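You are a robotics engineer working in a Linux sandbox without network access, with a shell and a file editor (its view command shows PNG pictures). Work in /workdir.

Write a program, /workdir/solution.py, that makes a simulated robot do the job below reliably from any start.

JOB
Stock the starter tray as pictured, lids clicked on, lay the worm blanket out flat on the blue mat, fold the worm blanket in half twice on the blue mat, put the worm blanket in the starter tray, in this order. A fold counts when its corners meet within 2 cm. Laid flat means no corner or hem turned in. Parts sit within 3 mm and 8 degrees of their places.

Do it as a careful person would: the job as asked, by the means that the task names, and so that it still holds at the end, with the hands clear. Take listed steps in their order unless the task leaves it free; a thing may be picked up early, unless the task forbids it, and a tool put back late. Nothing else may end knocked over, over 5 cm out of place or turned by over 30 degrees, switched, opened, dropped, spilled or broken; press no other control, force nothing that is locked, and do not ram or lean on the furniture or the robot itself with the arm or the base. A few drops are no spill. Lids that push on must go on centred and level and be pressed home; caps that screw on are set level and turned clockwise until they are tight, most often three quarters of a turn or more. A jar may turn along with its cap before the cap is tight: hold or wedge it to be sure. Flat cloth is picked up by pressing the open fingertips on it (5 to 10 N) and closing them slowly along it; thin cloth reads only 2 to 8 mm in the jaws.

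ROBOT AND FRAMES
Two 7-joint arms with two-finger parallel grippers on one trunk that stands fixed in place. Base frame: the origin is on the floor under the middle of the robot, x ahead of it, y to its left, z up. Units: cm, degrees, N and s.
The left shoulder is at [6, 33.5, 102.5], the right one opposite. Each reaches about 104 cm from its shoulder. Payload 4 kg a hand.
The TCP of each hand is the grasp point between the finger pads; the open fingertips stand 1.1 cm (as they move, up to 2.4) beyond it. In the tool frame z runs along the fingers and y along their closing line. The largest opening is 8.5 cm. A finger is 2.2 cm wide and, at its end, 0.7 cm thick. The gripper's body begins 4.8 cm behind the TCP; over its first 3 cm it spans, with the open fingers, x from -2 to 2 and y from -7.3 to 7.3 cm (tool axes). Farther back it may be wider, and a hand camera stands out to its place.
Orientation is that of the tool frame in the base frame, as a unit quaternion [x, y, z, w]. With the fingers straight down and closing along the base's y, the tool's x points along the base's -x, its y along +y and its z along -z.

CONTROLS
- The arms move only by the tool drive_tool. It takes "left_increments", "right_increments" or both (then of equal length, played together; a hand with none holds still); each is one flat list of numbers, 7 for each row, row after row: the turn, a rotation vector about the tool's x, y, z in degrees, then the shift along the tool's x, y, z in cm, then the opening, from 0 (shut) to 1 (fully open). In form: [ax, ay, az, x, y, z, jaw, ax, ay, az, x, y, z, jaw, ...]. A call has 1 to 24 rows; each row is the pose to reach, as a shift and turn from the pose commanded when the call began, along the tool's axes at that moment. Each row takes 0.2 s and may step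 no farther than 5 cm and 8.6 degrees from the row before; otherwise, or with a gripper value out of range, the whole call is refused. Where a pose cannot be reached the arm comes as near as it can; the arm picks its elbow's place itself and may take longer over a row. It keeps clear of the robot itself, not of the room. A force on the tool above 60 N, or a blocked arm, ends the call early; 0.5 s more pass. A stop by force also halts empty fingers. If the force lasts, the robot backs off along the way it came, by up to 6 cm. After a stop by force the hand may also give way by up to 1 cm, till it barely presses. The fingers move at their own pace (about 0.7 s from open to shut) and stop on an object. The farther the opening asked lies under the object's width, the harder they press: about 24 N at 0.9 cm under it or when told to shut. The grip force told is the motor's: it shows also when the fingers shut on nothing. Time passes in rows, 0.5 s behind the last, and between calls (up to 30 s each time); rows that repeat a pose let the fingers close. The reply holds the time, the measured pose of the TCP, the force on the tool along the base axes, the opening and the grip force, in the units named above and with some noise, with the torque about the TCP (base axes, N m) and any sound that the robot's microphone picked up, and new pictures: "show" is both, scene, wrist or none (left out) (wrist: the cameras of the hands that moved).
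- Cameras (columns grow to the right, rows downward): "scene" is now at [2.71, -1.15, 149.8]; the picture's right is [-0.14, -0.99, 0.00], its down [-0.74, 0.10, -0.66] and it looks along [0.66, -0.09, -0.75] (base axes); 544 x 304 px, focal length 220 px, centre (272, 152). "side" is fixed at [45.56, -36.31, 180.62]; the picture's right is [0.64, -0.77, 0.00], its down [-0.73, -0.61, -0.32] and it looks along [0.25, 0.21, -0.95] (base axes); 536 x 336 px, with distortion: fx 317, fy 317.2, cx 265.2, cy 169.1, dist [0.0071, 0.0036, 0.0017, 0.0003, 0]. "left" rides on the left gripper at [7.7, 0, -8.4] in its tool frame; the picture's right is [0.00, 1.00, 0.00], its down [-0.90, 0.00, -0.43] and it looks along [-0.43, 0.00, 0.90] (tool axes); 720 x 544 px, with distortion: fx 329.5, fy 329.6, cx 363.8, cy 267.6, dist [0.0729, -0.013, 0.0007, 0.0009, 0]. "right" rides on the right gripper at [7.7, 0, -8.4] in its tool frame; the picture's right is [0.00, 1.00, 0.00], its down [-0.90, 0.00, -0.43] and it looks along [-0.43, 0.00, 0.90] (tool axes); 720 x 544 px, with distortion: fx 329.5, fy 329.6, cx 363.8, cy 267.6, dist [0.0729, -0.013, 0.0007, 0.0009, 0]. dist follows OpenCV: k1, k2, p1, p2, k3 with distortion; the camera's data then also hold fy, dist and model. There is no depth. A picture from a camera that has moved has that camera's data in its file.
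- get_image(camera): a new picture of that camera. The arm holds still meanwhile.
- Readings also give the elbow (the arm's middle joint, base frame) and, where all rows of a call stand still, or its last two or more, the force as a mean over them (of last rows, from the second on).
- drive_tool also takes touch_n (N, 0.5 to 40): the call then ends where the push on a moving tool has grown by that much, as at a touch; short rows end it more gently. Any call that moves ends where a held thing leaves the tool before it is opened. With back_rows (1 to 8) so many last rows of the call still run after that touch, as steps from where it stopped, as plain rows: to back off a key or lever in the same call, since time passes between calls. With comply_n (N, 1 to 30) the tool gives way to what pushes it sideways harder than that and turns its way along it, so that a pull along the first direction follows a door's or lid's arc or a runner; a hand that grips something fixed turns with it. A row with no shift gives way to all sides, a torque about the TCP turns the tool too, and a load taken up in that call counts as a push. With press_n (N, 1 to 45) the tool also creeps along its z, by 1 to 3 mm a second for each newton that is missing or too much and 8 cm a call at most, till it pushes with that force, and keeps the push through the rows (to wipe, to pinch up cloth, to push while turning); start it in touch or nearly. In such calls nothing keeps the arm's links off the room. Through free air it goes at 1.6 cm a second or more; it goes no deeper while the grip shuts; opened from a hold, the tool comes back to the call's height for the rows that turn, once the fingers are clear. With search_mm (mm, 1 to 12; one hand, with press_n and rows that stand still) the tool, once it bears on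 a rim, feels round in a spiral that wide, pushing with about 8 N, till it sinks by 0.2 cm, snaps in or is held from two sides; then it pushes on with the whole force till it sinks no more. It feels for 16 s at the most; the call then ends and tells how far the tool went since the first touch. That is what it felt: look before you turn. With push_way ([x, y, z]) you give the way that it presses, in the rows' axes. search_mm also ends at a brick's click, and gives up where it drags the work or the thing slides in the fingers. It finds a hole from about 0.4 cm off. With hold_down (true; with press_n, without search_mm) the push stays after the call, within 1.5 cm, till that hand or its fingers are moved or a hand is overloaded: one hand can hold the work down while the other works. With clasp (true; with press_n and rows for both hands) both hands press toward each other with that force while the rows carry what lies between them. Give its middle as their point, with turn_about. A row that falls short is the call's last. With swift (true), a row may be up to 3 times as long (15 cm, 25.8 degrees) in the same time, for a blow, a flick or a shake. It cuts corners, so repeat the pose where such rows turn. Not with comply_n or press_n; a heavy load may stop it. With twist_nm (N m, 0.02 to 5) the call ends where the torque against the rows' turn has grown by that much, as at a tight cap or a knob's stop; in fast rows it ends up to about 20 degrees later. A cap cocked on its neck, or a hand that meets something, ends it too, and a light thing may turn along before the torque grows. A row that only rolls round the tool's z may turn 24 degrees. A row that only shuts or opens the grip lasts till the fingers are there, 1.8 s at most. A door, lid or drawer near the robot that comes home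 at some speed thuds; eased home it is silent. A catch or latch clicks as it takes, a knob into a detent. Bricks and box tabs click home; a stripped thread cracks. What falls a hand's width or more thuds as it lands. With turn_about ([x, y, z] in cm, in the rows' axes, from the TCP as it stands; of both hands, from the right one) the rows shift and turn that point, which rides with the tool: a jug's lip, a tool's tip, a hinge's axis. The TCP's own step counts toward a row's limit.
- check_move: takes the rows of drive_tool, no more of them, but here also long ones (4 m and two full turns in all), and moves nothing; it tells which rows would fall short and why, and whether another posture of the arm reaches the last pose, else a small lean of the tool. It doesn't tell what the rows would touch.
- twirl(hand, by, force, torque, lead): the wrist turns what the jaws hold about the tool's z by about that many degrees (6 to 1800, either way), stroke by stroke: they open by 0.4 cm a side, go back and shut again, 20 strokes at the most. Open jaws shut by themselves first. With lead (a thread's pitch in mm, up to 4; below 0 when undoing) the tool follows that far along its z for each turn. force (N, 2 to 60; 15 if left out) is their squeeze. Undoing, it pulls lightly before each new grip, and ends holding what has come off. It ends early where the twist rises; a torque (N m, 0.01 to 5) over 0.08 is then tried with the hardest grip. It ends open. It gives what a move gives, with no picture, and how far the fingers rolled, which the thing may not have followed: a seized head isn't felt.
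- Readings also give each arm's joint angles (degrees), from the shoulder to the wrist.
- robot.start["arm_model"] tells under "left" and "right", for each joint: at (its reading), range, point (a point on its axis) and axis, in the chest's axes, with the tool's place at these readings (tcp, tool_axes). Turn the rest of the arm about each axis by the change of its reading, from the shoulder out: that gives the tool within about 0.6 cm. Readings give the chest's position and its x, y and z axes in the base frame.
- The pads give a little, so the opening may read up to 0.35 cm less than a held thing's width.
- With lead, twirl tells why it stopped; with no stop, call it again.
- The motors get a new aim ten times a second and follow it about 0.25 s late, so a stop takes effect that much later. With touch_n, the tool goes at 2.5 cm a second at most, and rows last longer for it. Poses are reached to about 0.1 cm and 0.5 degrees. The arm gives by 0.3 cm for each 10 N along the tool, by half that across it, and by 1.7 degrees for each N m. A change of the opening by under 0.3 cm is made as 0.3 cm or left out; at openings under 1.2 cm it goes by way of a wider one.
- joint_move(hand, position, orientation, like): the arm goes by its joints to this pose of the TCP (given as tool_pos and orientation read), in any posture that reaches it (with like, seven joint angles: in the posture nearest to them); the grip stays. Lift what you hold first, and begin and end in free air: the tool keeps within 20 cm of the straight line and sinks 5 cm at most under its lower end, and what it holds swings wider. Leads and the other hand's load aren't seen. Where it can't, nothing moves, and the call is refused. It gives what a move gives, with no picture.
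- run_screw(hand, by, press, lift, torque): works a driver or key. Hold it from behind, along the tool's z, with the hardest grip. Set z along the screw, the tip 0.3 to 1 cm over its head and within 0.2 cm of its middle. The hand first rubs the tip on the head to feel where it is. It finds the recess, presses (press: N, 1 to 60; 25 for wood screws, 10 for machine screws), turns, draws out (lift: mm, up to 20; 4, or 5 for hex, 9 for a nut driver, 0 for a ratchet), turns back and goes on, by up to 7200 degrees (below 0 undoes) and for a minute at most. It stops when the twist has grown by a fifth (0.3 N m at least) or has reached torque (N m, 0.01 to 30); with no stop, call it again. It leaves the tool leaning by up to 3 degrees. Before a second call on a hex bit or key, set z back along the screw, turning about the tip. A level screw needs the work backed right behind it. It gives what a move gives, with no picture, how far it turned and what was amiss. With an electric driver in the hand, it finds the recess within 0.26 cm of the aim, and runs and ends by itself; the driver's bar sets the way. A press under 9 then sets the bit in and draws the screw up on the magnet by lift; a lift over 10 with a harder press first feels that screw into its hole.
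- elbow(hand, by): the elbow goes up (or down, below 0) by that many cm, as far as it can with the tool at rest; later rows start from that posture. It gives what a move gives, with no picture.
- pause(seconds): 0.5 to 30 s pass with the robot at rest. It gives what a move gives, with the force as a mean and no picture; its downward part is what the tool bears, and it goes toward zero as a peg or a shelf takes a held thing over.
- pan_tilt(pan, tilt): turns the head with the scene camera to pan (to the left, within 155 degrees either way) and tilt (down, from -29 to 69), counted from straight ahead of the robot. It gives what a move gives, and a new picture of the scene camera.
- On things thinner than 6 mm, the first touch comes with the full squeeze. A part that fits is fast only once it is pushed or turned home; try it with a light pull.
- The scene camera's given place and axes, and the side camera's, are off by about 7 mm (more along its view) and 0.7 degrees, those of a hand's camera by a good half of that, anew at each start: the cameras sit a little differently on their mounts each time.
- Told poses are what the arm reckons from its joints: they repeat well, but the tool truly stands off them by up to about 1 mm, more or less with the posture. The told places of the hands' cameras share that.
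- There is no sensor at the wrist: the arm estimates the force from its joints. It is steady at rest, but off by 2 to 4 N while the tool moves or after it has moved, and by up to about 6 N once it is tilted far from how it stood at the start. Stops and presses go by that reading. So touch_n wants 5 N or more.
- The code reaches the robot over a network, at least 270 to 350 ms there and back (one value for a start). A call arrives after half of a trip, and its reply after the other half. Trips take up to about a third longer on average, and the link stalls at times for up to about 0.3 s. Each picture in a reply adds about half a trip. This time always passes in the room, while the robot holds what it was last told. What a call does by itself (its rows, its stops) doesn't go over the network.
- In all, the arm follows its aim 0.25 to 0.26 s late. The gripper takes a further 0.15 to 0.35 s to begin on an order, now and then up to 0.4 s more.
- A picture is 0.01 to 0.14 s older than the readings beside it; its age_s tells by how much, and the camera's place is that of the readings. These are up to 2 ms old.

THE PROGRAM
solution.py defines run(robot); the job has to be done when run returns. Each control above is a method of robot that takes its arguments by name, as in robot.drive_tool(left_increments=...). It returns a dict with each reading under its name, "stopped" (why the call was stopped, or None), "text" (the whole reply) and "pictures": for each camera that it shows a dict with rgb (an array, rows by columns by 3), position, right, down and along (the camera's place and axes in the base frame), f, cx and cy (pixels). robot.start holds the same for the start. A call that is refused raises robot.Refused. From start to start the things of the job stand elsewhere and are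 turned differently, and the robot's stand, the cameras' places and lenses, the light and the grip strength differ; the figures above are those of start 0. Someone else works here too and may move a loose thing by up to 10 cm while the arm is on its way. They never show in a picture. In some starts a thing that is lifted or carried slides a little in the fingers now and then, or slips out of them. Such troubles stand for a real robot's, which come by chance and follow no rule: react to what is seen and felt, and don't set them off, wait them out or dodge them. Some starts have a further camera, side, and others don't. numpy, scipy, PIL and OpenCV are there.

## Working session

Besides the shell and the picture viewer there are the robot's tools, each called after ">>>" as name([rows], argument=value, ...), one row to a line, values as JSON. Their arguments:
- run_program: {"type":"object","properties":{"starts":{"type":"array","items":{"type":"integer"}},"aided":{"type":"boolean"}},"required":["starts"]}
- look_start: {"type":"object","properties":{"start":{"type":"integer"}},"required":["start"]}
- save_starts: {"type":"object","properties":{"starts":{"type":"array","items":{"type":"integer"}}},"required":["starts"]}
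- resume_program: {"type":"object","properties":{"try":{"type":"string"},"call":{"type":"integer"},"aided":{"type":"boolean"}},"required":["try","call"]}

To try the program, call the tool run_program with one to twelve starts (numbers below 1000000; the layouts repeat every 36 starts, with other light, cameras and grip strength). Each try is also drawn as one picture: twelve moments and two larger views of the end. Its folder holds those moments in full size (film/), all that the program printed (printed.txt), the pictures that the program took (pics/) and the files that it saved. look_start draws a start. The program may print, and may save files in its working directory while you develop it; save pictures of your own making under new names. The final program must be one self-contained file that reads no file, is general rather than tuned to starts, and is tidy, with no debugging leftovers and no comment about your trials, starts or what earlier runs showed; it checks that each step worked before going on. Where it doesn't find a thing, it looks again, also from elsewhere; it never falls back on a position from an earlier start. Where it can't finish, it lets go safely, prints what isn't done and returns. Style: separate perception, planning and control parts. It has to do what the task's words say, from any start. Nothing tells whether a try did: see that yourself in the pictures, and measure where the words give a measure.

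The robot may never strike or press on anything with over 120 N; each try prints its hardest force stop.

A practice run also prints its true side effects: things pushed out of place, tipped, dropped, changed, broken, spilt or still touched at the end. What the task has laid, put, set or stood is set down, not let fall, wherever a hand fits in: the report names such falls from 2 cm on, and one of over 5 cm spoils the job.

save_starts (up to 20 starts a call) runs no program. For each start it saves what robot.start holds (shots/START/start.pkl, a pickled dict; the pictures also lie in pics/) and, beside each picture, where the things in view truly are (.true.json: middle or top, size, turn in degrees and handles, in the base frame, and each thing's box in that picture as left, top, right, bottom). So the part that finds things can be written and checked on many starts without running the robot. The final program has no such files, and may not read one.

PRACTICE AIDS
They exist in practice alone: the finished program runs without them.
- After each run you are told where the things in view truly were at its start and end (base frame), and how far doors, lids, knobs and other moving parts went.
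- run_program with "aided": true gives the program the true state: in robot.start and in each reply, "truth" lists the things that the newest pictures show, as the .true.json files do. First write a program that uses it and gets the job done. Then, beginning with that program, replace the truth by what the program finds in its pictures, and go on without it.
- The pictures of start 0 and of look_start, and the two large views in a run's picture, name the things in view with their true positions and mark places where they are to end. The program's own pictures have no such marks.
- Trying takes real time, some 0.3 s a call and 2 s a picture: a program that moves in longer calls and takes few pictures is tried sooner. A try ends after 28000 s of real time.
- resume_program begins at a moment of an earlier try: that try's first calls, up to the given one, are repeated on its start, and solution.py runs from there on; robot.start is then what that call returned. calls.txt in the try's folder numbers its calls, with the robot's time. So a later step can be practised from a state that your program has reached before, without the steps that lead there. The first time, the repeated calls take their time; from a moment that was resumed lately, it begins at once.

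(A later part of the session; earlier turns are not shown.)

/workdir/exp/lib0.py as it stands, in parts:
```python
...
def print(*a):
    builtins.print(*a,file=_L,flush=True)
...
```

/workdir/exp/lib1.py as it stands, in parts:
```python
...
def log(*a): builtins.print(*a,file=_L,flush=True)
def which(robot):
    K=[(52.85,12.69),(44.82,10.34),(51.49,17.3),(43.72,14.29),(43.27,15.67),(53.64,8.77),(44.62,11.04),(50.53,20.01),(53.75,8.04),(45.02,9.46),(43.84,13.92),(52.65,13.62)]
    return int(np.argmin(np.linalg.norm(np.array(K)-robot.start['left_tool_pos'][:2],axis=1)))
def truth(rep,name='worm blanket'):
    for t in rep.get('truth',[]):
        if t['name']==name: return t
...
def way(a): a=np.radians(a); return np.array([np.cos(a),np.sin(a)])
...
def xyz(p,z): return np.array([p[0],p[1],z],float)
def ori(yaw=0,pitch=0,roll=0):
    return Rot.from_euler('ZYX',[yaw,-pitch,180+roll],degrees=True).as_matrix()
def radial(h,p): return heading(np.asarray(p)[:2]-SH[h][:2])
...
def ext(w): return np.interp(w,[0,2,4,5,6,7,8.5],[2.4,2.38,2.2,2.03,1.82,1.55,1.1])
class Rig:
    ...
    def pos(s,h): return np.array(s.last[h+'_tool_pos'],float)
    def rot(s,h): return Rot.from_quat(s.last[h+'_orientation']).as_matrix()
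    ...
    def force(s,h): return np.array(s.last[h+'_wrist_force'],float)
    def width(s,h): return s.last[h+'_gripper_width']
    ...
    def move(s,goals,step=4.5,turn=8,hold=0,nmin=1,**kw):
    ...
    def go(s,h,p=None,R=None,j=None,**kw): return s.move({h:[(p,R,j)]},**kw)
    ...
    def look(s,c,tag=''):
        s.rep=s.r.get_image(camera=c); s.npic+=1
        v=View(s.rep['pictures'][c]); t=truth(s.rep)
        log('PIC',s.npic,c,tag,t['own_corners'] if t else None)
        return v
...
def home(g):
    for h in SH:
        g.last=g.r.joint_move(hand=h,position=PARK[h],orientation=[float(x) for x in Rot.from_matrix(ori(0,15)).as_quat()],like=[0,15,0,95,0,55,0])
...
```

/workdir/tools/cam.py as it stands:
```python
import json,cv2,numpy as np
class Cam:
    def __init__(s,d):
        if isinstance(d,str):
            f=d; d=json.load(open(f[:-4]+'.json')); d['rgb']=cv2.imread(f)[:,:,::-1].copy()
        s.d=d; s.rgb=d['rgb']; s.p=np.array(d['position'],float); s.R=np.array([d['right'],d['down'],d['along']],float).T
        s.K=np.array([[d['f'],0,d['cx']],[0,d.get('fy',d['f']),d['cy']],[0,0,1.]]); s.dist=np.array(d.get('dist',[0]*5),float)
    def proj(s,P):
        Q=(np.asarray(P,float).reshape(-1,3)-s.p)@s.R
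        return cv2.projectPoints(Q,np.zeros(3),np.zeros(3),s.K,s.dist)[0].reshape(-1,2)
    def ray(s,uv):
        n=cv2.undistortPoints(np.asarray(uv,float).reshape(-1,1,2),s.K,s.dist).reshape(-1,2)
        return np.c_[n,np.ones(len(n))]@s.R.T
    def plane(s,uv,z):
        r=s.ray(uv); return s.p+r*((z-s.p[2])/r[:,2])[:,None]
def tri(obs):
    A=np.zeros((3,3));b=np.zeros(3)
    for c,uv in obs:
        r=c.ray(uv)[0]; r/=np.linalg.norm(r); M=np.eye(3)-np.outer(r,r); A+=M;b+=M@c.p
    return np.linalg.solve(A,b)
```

View /workdir/v/a.png

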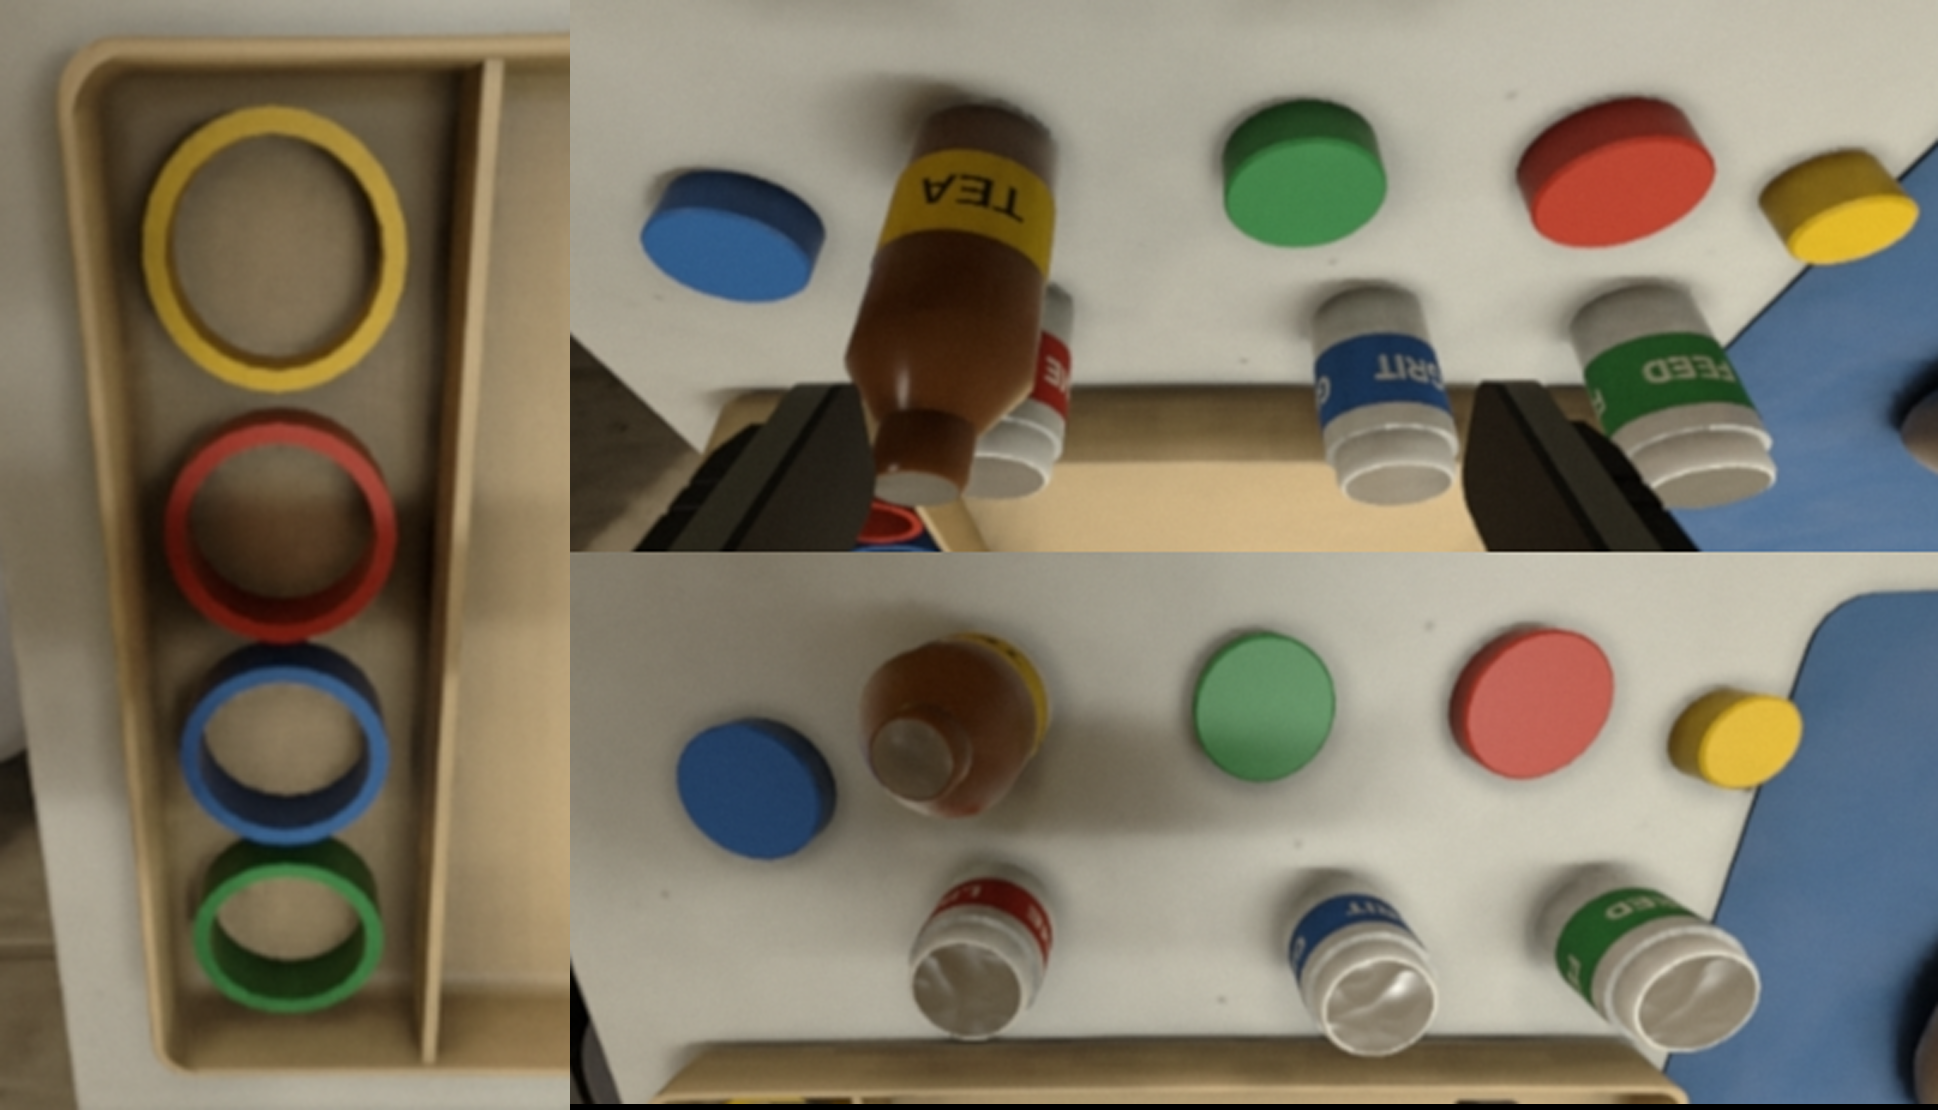

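View /workdir/v/b.png

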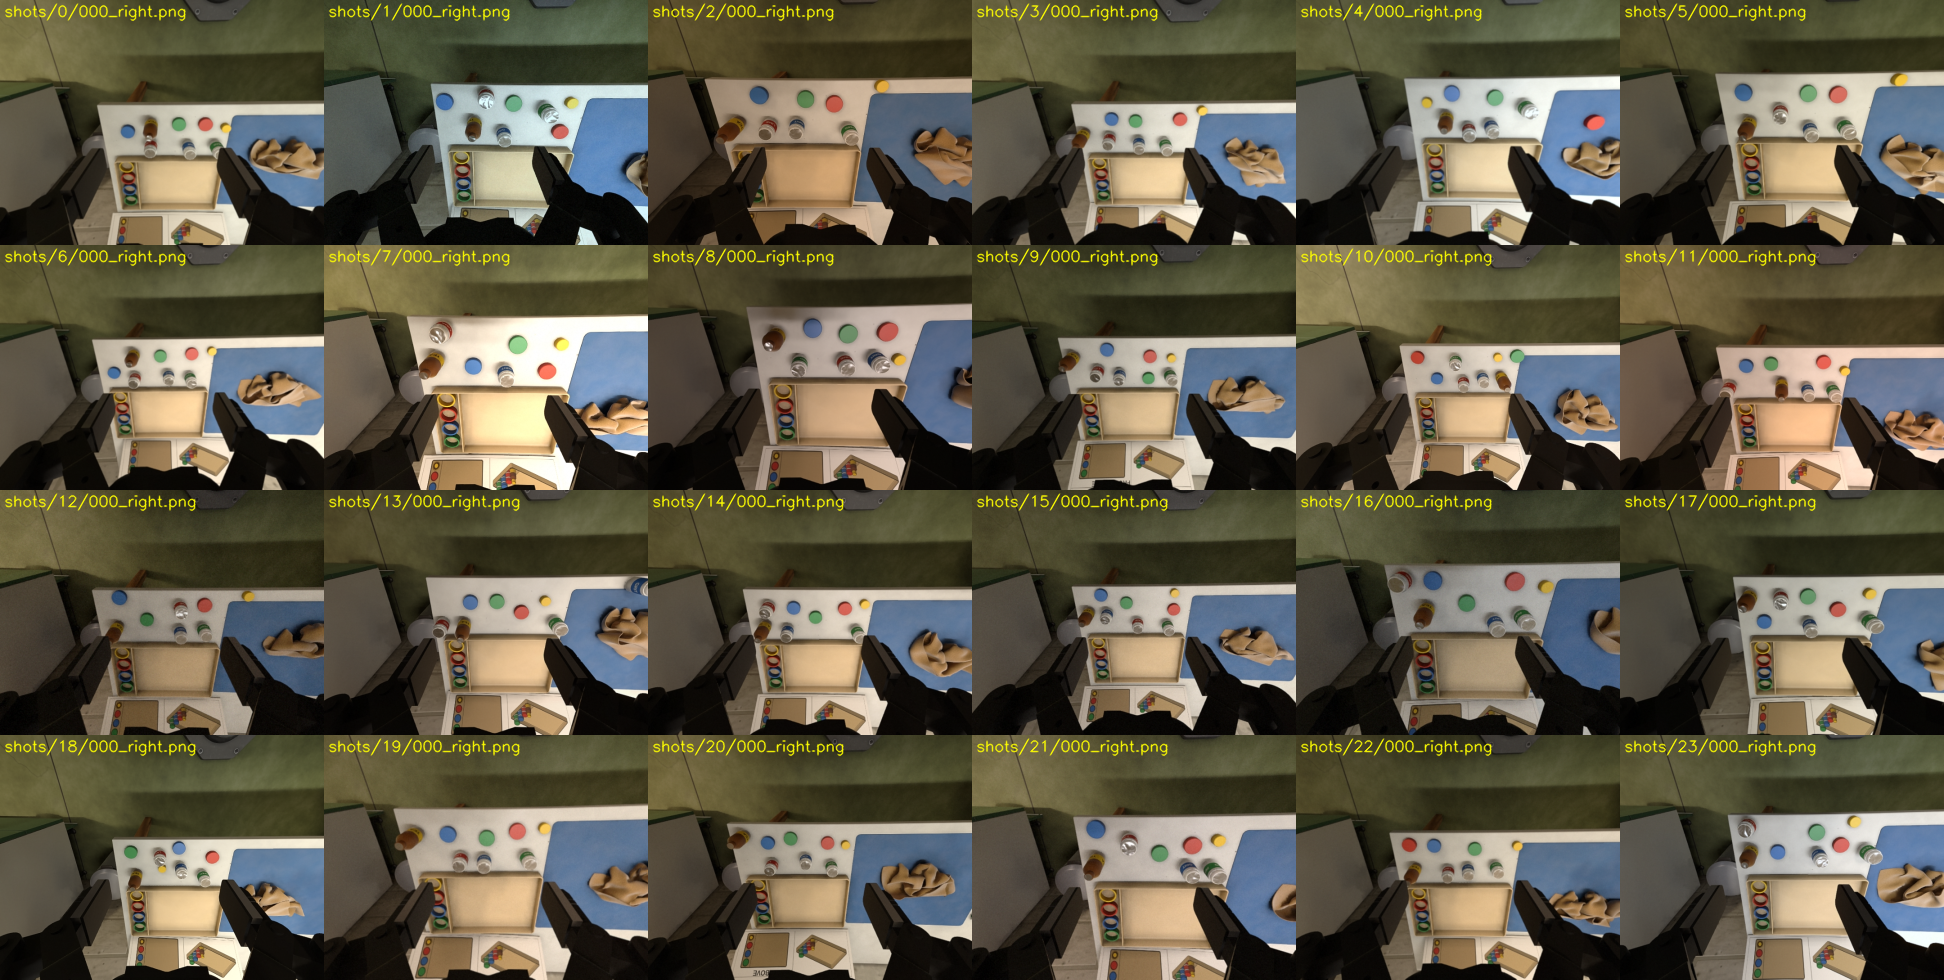

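```bash
cd /workdir; cat > /tmp/ring.py <<'E'
import sys; sys.path.insert(0,'tools')
from cam import *
from scipy.optimize import least_squares
from scipy.ndimage import map_coordinates
np.set_printoptions(precision=3,suppress=True)
A=np.linspace(0,2*np.pi,64,endpoint=False)
def circ(c,r): return np.c_[c[0]+r*np.cos(A),c[1]+r*np.sin(A),np.full(len(A),c[2])]
def edges(cam,P,span):
    uv=cam.proj(P); t=np.roll(uv,-1,0)-np.roll(uv,1,0); n=np.c_[t[:,1],-t[:,0]]; n/=np.linalg.norm(n,axis=1)[:,None]
    s=np.arange(-span,span+.01,0.25); q=uv[:,None]+n[:,None]*s[None,:,None]
    im=cam.sm
    v=np.stack([map_coordinates(im[...,k],[q[...,1],q[...,0]],order=1) for k in range(3)],-1)
    g=np.linalg.norm(v[:,4:]-v[:,:-4],axis=2); i=g.argmax(1)
    return uv+n*s[i+2][:,None],n,g.max(1)
cams=[Cam(f'runs/003_start0/pics/{k}_right.png') for k in('007','010')]
for c in cams: c.sm=cv2.GaussianBlur(c.rgb.astype(np.float32),(0,0),0.7)
init={0:[(351,143),(353,237),(355,312),(356,372)],1:[(351,145),(353,238),(354,311),(355,371)]}
for ci,c in enumerate(cams):
  print('cam',c.p)
  for z in (75.8,76.2,76.6):
    out=[]
    for uv in init[ci]:
        x=np.r_[c.plane([uv],z)[0][:2],2.35,1.92]
        for span in (4,3,2,2):
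            obs=[edges(c,circ([x[0],x[1],z],x[2+k]),span) for k in(0,1)]
            f=lambda x:np.concatenate([((c.proj(circ([x[0],x[1],z],x[2+k]))-o[0])*o[1]).sum(1) for k,o in enumerate(obs)])
            r=least_squares(f,x,loss='cauchy',f_scale=0.4); x=r.x
        out.append(np.r_[x,np.median(np.abs(r.fun))])
    print(z); print(np.array(out))
E
python /tmp/ring.py
```

```text
cam [ 68.36 -42.33  94.35]
75.8
[[ 70.182 -43.052   2.301   1.915   0.211]
 [ 75.399 -43.04    2.311   1.919   0.234]
 [ 80.629 -43.032   2.311   1.918   0.236]
 [ 85.874 -43.021   2.318   1.927   0.24 ]]
76.2
[[ 70.141 -43.036   2.252   1.873   0.221]
 [ 75.245 -43.023   2.261   1.877   0.228]
 [ 80.364 -43.017   2.262   1.876   0.233]
 [ 85.495 -43.006   2.269   1.885   0.235]]
76.6
[[ 70.102 -43.02    2.203   1.831   0.212]
 [ 74.927 -43.126   2.35    2.021   0.582]
 [ 80.1   -43.001   2.211   1.835   0.23 ]
 [ 85.118 -42.991   2.219   1.844   0.237]]
cam [ 68.44 -42.39  94.47]
75.8
[[ 70.203 -43.098   2.299   1.913   0.245]
 [ 75.419 -43.088   2.308   1.916   0.228]
 [ 80.634 -43.077   2.311   1.918   0.234]
 [ 85.647 -43.114   2.128   2.127   0.578]]
76.2
[[ 70.166 -43.082   2.25    1.872   0.236]
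 [ 75.268 -43.072   2.258   1.873   0.246]
 [ 80.373 -43.063   2.262   1.878   0.241]
 [ 85.276 -43.095   2.083   2.08    0.573]]
76.6
[[ 70.127 -43.067   2.201   1.831   0.24 ]
 [ 74.97  -43.2     2.378   2.022   0.541]
 [ 80.111 -43.048   2.213   1.836   0.238]
 [ 84.908 -43.08    2.037   2.037   0.55 ]]
```

```bash
cd /workdir; cat > exp/e7.py <<'E'
RINGS={'green':(85.8,-42.75),'blue':(80.6,-42.75),'red':(75.4,-42.75),'yellow':(70.2,-42.75)}
PITCH={'green':23,'blue':16,'red':10,'yellow':5}
JAR={'green':'green feed jar','blue':'blue grit jar','red':'red lime jar','yellow':'worm tea bottle'}
LID={'green':'green jar lid','blue':'blue jar lid','red':'red jar lid','yellow':'yellow bottle cap'}
H='right'; KNOWN={}
def upd(rep):
    for t in rep.get('truth',[]):
        if 'centre' in t: KNOWN[t['name']]=t
def tl(g,name,tag):
    upd(g.last); t=truth(g.last,name)
    if t is None: log('  T',tag,name,'unseen'); return
    R=g.rot(H); log('  T',tag,name,t['centre'],'tilt',t['tilt'],'in tool',R.T@(np.array(t['centre'])-g.pos(H)),{k:v for k,v in t.items() if k not in('name','centre','size','yaw','tilt','foot_top_z','box')},'w',g.width(H),'g',g.last[H+'_grip_force'],'F',g.force(H),'t',g.last['t'])
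def lk(g,tag):
    v=g.look(H,tag); upd(g.rep)
    pickle.dump(dict(pos=g.pos(H),rot=g.rot(H),width=g.width(H),truth=g.rep.get('truth'),tag=tag),open('meta%03d.pkl'%g.npic,'wb')); return v
def hand_points(w):
    P=[]
    for up,th,half in((0,.7,1.1),(1.5,1.1,1.1),(3,1.5,1.3),(4.5,2.4,1.4),(6,3.2,1.8),(7.5,3.4,2),(10,3.4,3.5)):
        for x in(-half,0,half):
            for y in(w/2,w/2+th): P+=[(x,y,ext(w)-up),(x,-y,ext(w)-up)]
    return np.array(P)
def best_yaw(name,foot,off,pitch,w):
    best=None
    for yaw in range(-80,81,10):
        R=ori(yaw,pitch); P=foot+Rot.from_euler('z',yaw,degrees=True).apply(off)+hand_points(w)@R.T; m=1.5
        for n in list(JAR.values())+list(LID.values()):
            if n==name or n not in KNOWN: continue
            t=KNOWN[n]; d=np.maximum(np.linalg.norm(P[:,:2]-t['centre'][:2],axis=1)-t['size'][0]/2,P[:,2]-t['foot_top_z'][1]); m=min(m,d.min())
        m=min(m,np.maximum(67.2-P[:,0],P[:,2]-77).min())
        sc=m-abs(yaw-radial(H,foot))*0.004
        if best is None or sc>best[0]: best=(sc,yaw,m)
    log('yaw',best); return best[1]
def put(g,col,lid,err,mode):
    name=(LID if lid else JAR)[col]; pitch=PITCH[col]; log('=====',name,err,mode)
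    g.go(H,[60,-28,100],ori(0,20),8.5); lk(g,'parts')
    for it in range(3):
        t=KNOWN[name]; foot=xyz(t['centre'],t['foot_top_z'][0]); d=t['size'][0]; w=d+1.6
        R0=ori(0,pitch); s=np.sin(np.radians(pitch))
        tip=np.array([0.25 if not lid else 0.25,0,(0.2 if lid else 2.9 if col!='yellow' else 3.5)+1.1*s])
        off=tip-ext(d)*R0[:,2]
        yaw=best_yaw(name,foot,off,pitch,w); R=ori(yaw,pitch); p=foot+Rot.from_euler('z',yaw,degrees=True).apply(off)
        g.move({H:[(xyz(p,92),R,w),(p+[0,0,t['size'][2]-tip[2]+2.5],R,w)]}); lk(g,'pregrasp')
        if np.linalg.norm(np.array(KNOWN[name]['centre'])-t['centre'])<0.3: break
        log('MOVED',name,t['centre'],KNOWN[name]['centre']); g.go(H,xyz(p,92))
    g.go(H,p,R,w,step=1.5); g.go(H,None,None,d-1.0,hold=2); tl(g,name,'grasp'); lk(g,'grasp')
    goal=xyz(np.array(RINGS[col])+err,74.4)
    if lid:
        j=KNOWN[JAR[col]]; goal=xyz(np.array(j['centre'][:2])+err,j['foot_top_z'][1])
    up=85-foot[2]
    g.go(H,p+[0,0,up],step=3); tl(g,name,'lifted'); lk(g,'lifted')
    if g.width(H)<d-0.8: log('LOST'); return
    g.go(H,xyz(goal,85)+off+[-4,0,0],R0,step=3); tl(g,name,'carried'); lk(g,'carried')
    if g.width(H)<d-0.8: log('LOST'); return
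    rim=0 if lid else 1.5
    g.move({H:[(xyz(goal,85)+off,R0,None),(goal+off+[0,0,rim+0.8],R0,None)]},step=2); tl(g,name,'hover'); lk(g,'hover')
    if g.width(H)<d-0.8: log('LOST'); return
    g.go(H,goal+off+[0,0,-1.5 if lid else -0.4],step=0.4,touch_n=6); tl(g,name,'touch'); log('  z left',g.pos(H)[2]-(goal+off)[2],g.last['text'][:300])
    down=[float(x) for x in R0.T@[0,0,-1]]
    if lid or g.pos(H)[2]-(goal+off)[2]>0.4:
        if mode=='search': g.go(H,nmin=3,press_n=25 if lid else 10,search_mm=5,push_way=down)
        else: g.go(H,nmin=6,press_n=25 if lid else 10,push_way=down)
        tl(g,name,'pressed'); log('  z left',g.pos(H)-(goal+off),g.last['text'][:700])
    lk(g,'placed')
    g.go(H,None,None,d+1.0,hold=1); g.go(H,g.pos(H)+[0,0,7],step=2); tl(g,name,'released'); lk(g,'released')
def run(robot):
    g=Rig(robot); k=which(robot); upd(robot.start); home(g)
    g.go(H,[66,-28,104],ori(0,20),8.5); lk(g,'survey')
    for yaw,pitch,p in((0,20,[76,-42,88]),(55,20,[73,-47,88]),(-55,25,[73,-38,88]),(0,45,[74,-40,94]),(20,0,[73,-42,90])):
        g.go(H,p,ori(yaw,pitch),8.5); lk(g,'calib')
    rng=np.random.default_rng(k)
    for lid in(0,1):
        for i,col in enumerate(RINGS):
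            e=way(rng.uniform(0,360))*[0,0.1,0.2,0.3][(i+k)%4]
            put(g,col,lid,e,'search' if (k//4)%2==0 or not lid else 'press')
    g.go(H,[72,-38,94],ori(0,20),8.5); lk(g,'end')
E
cat exp/lib1.py exp/e7.py > solution.py
```

```text
(no output)
```

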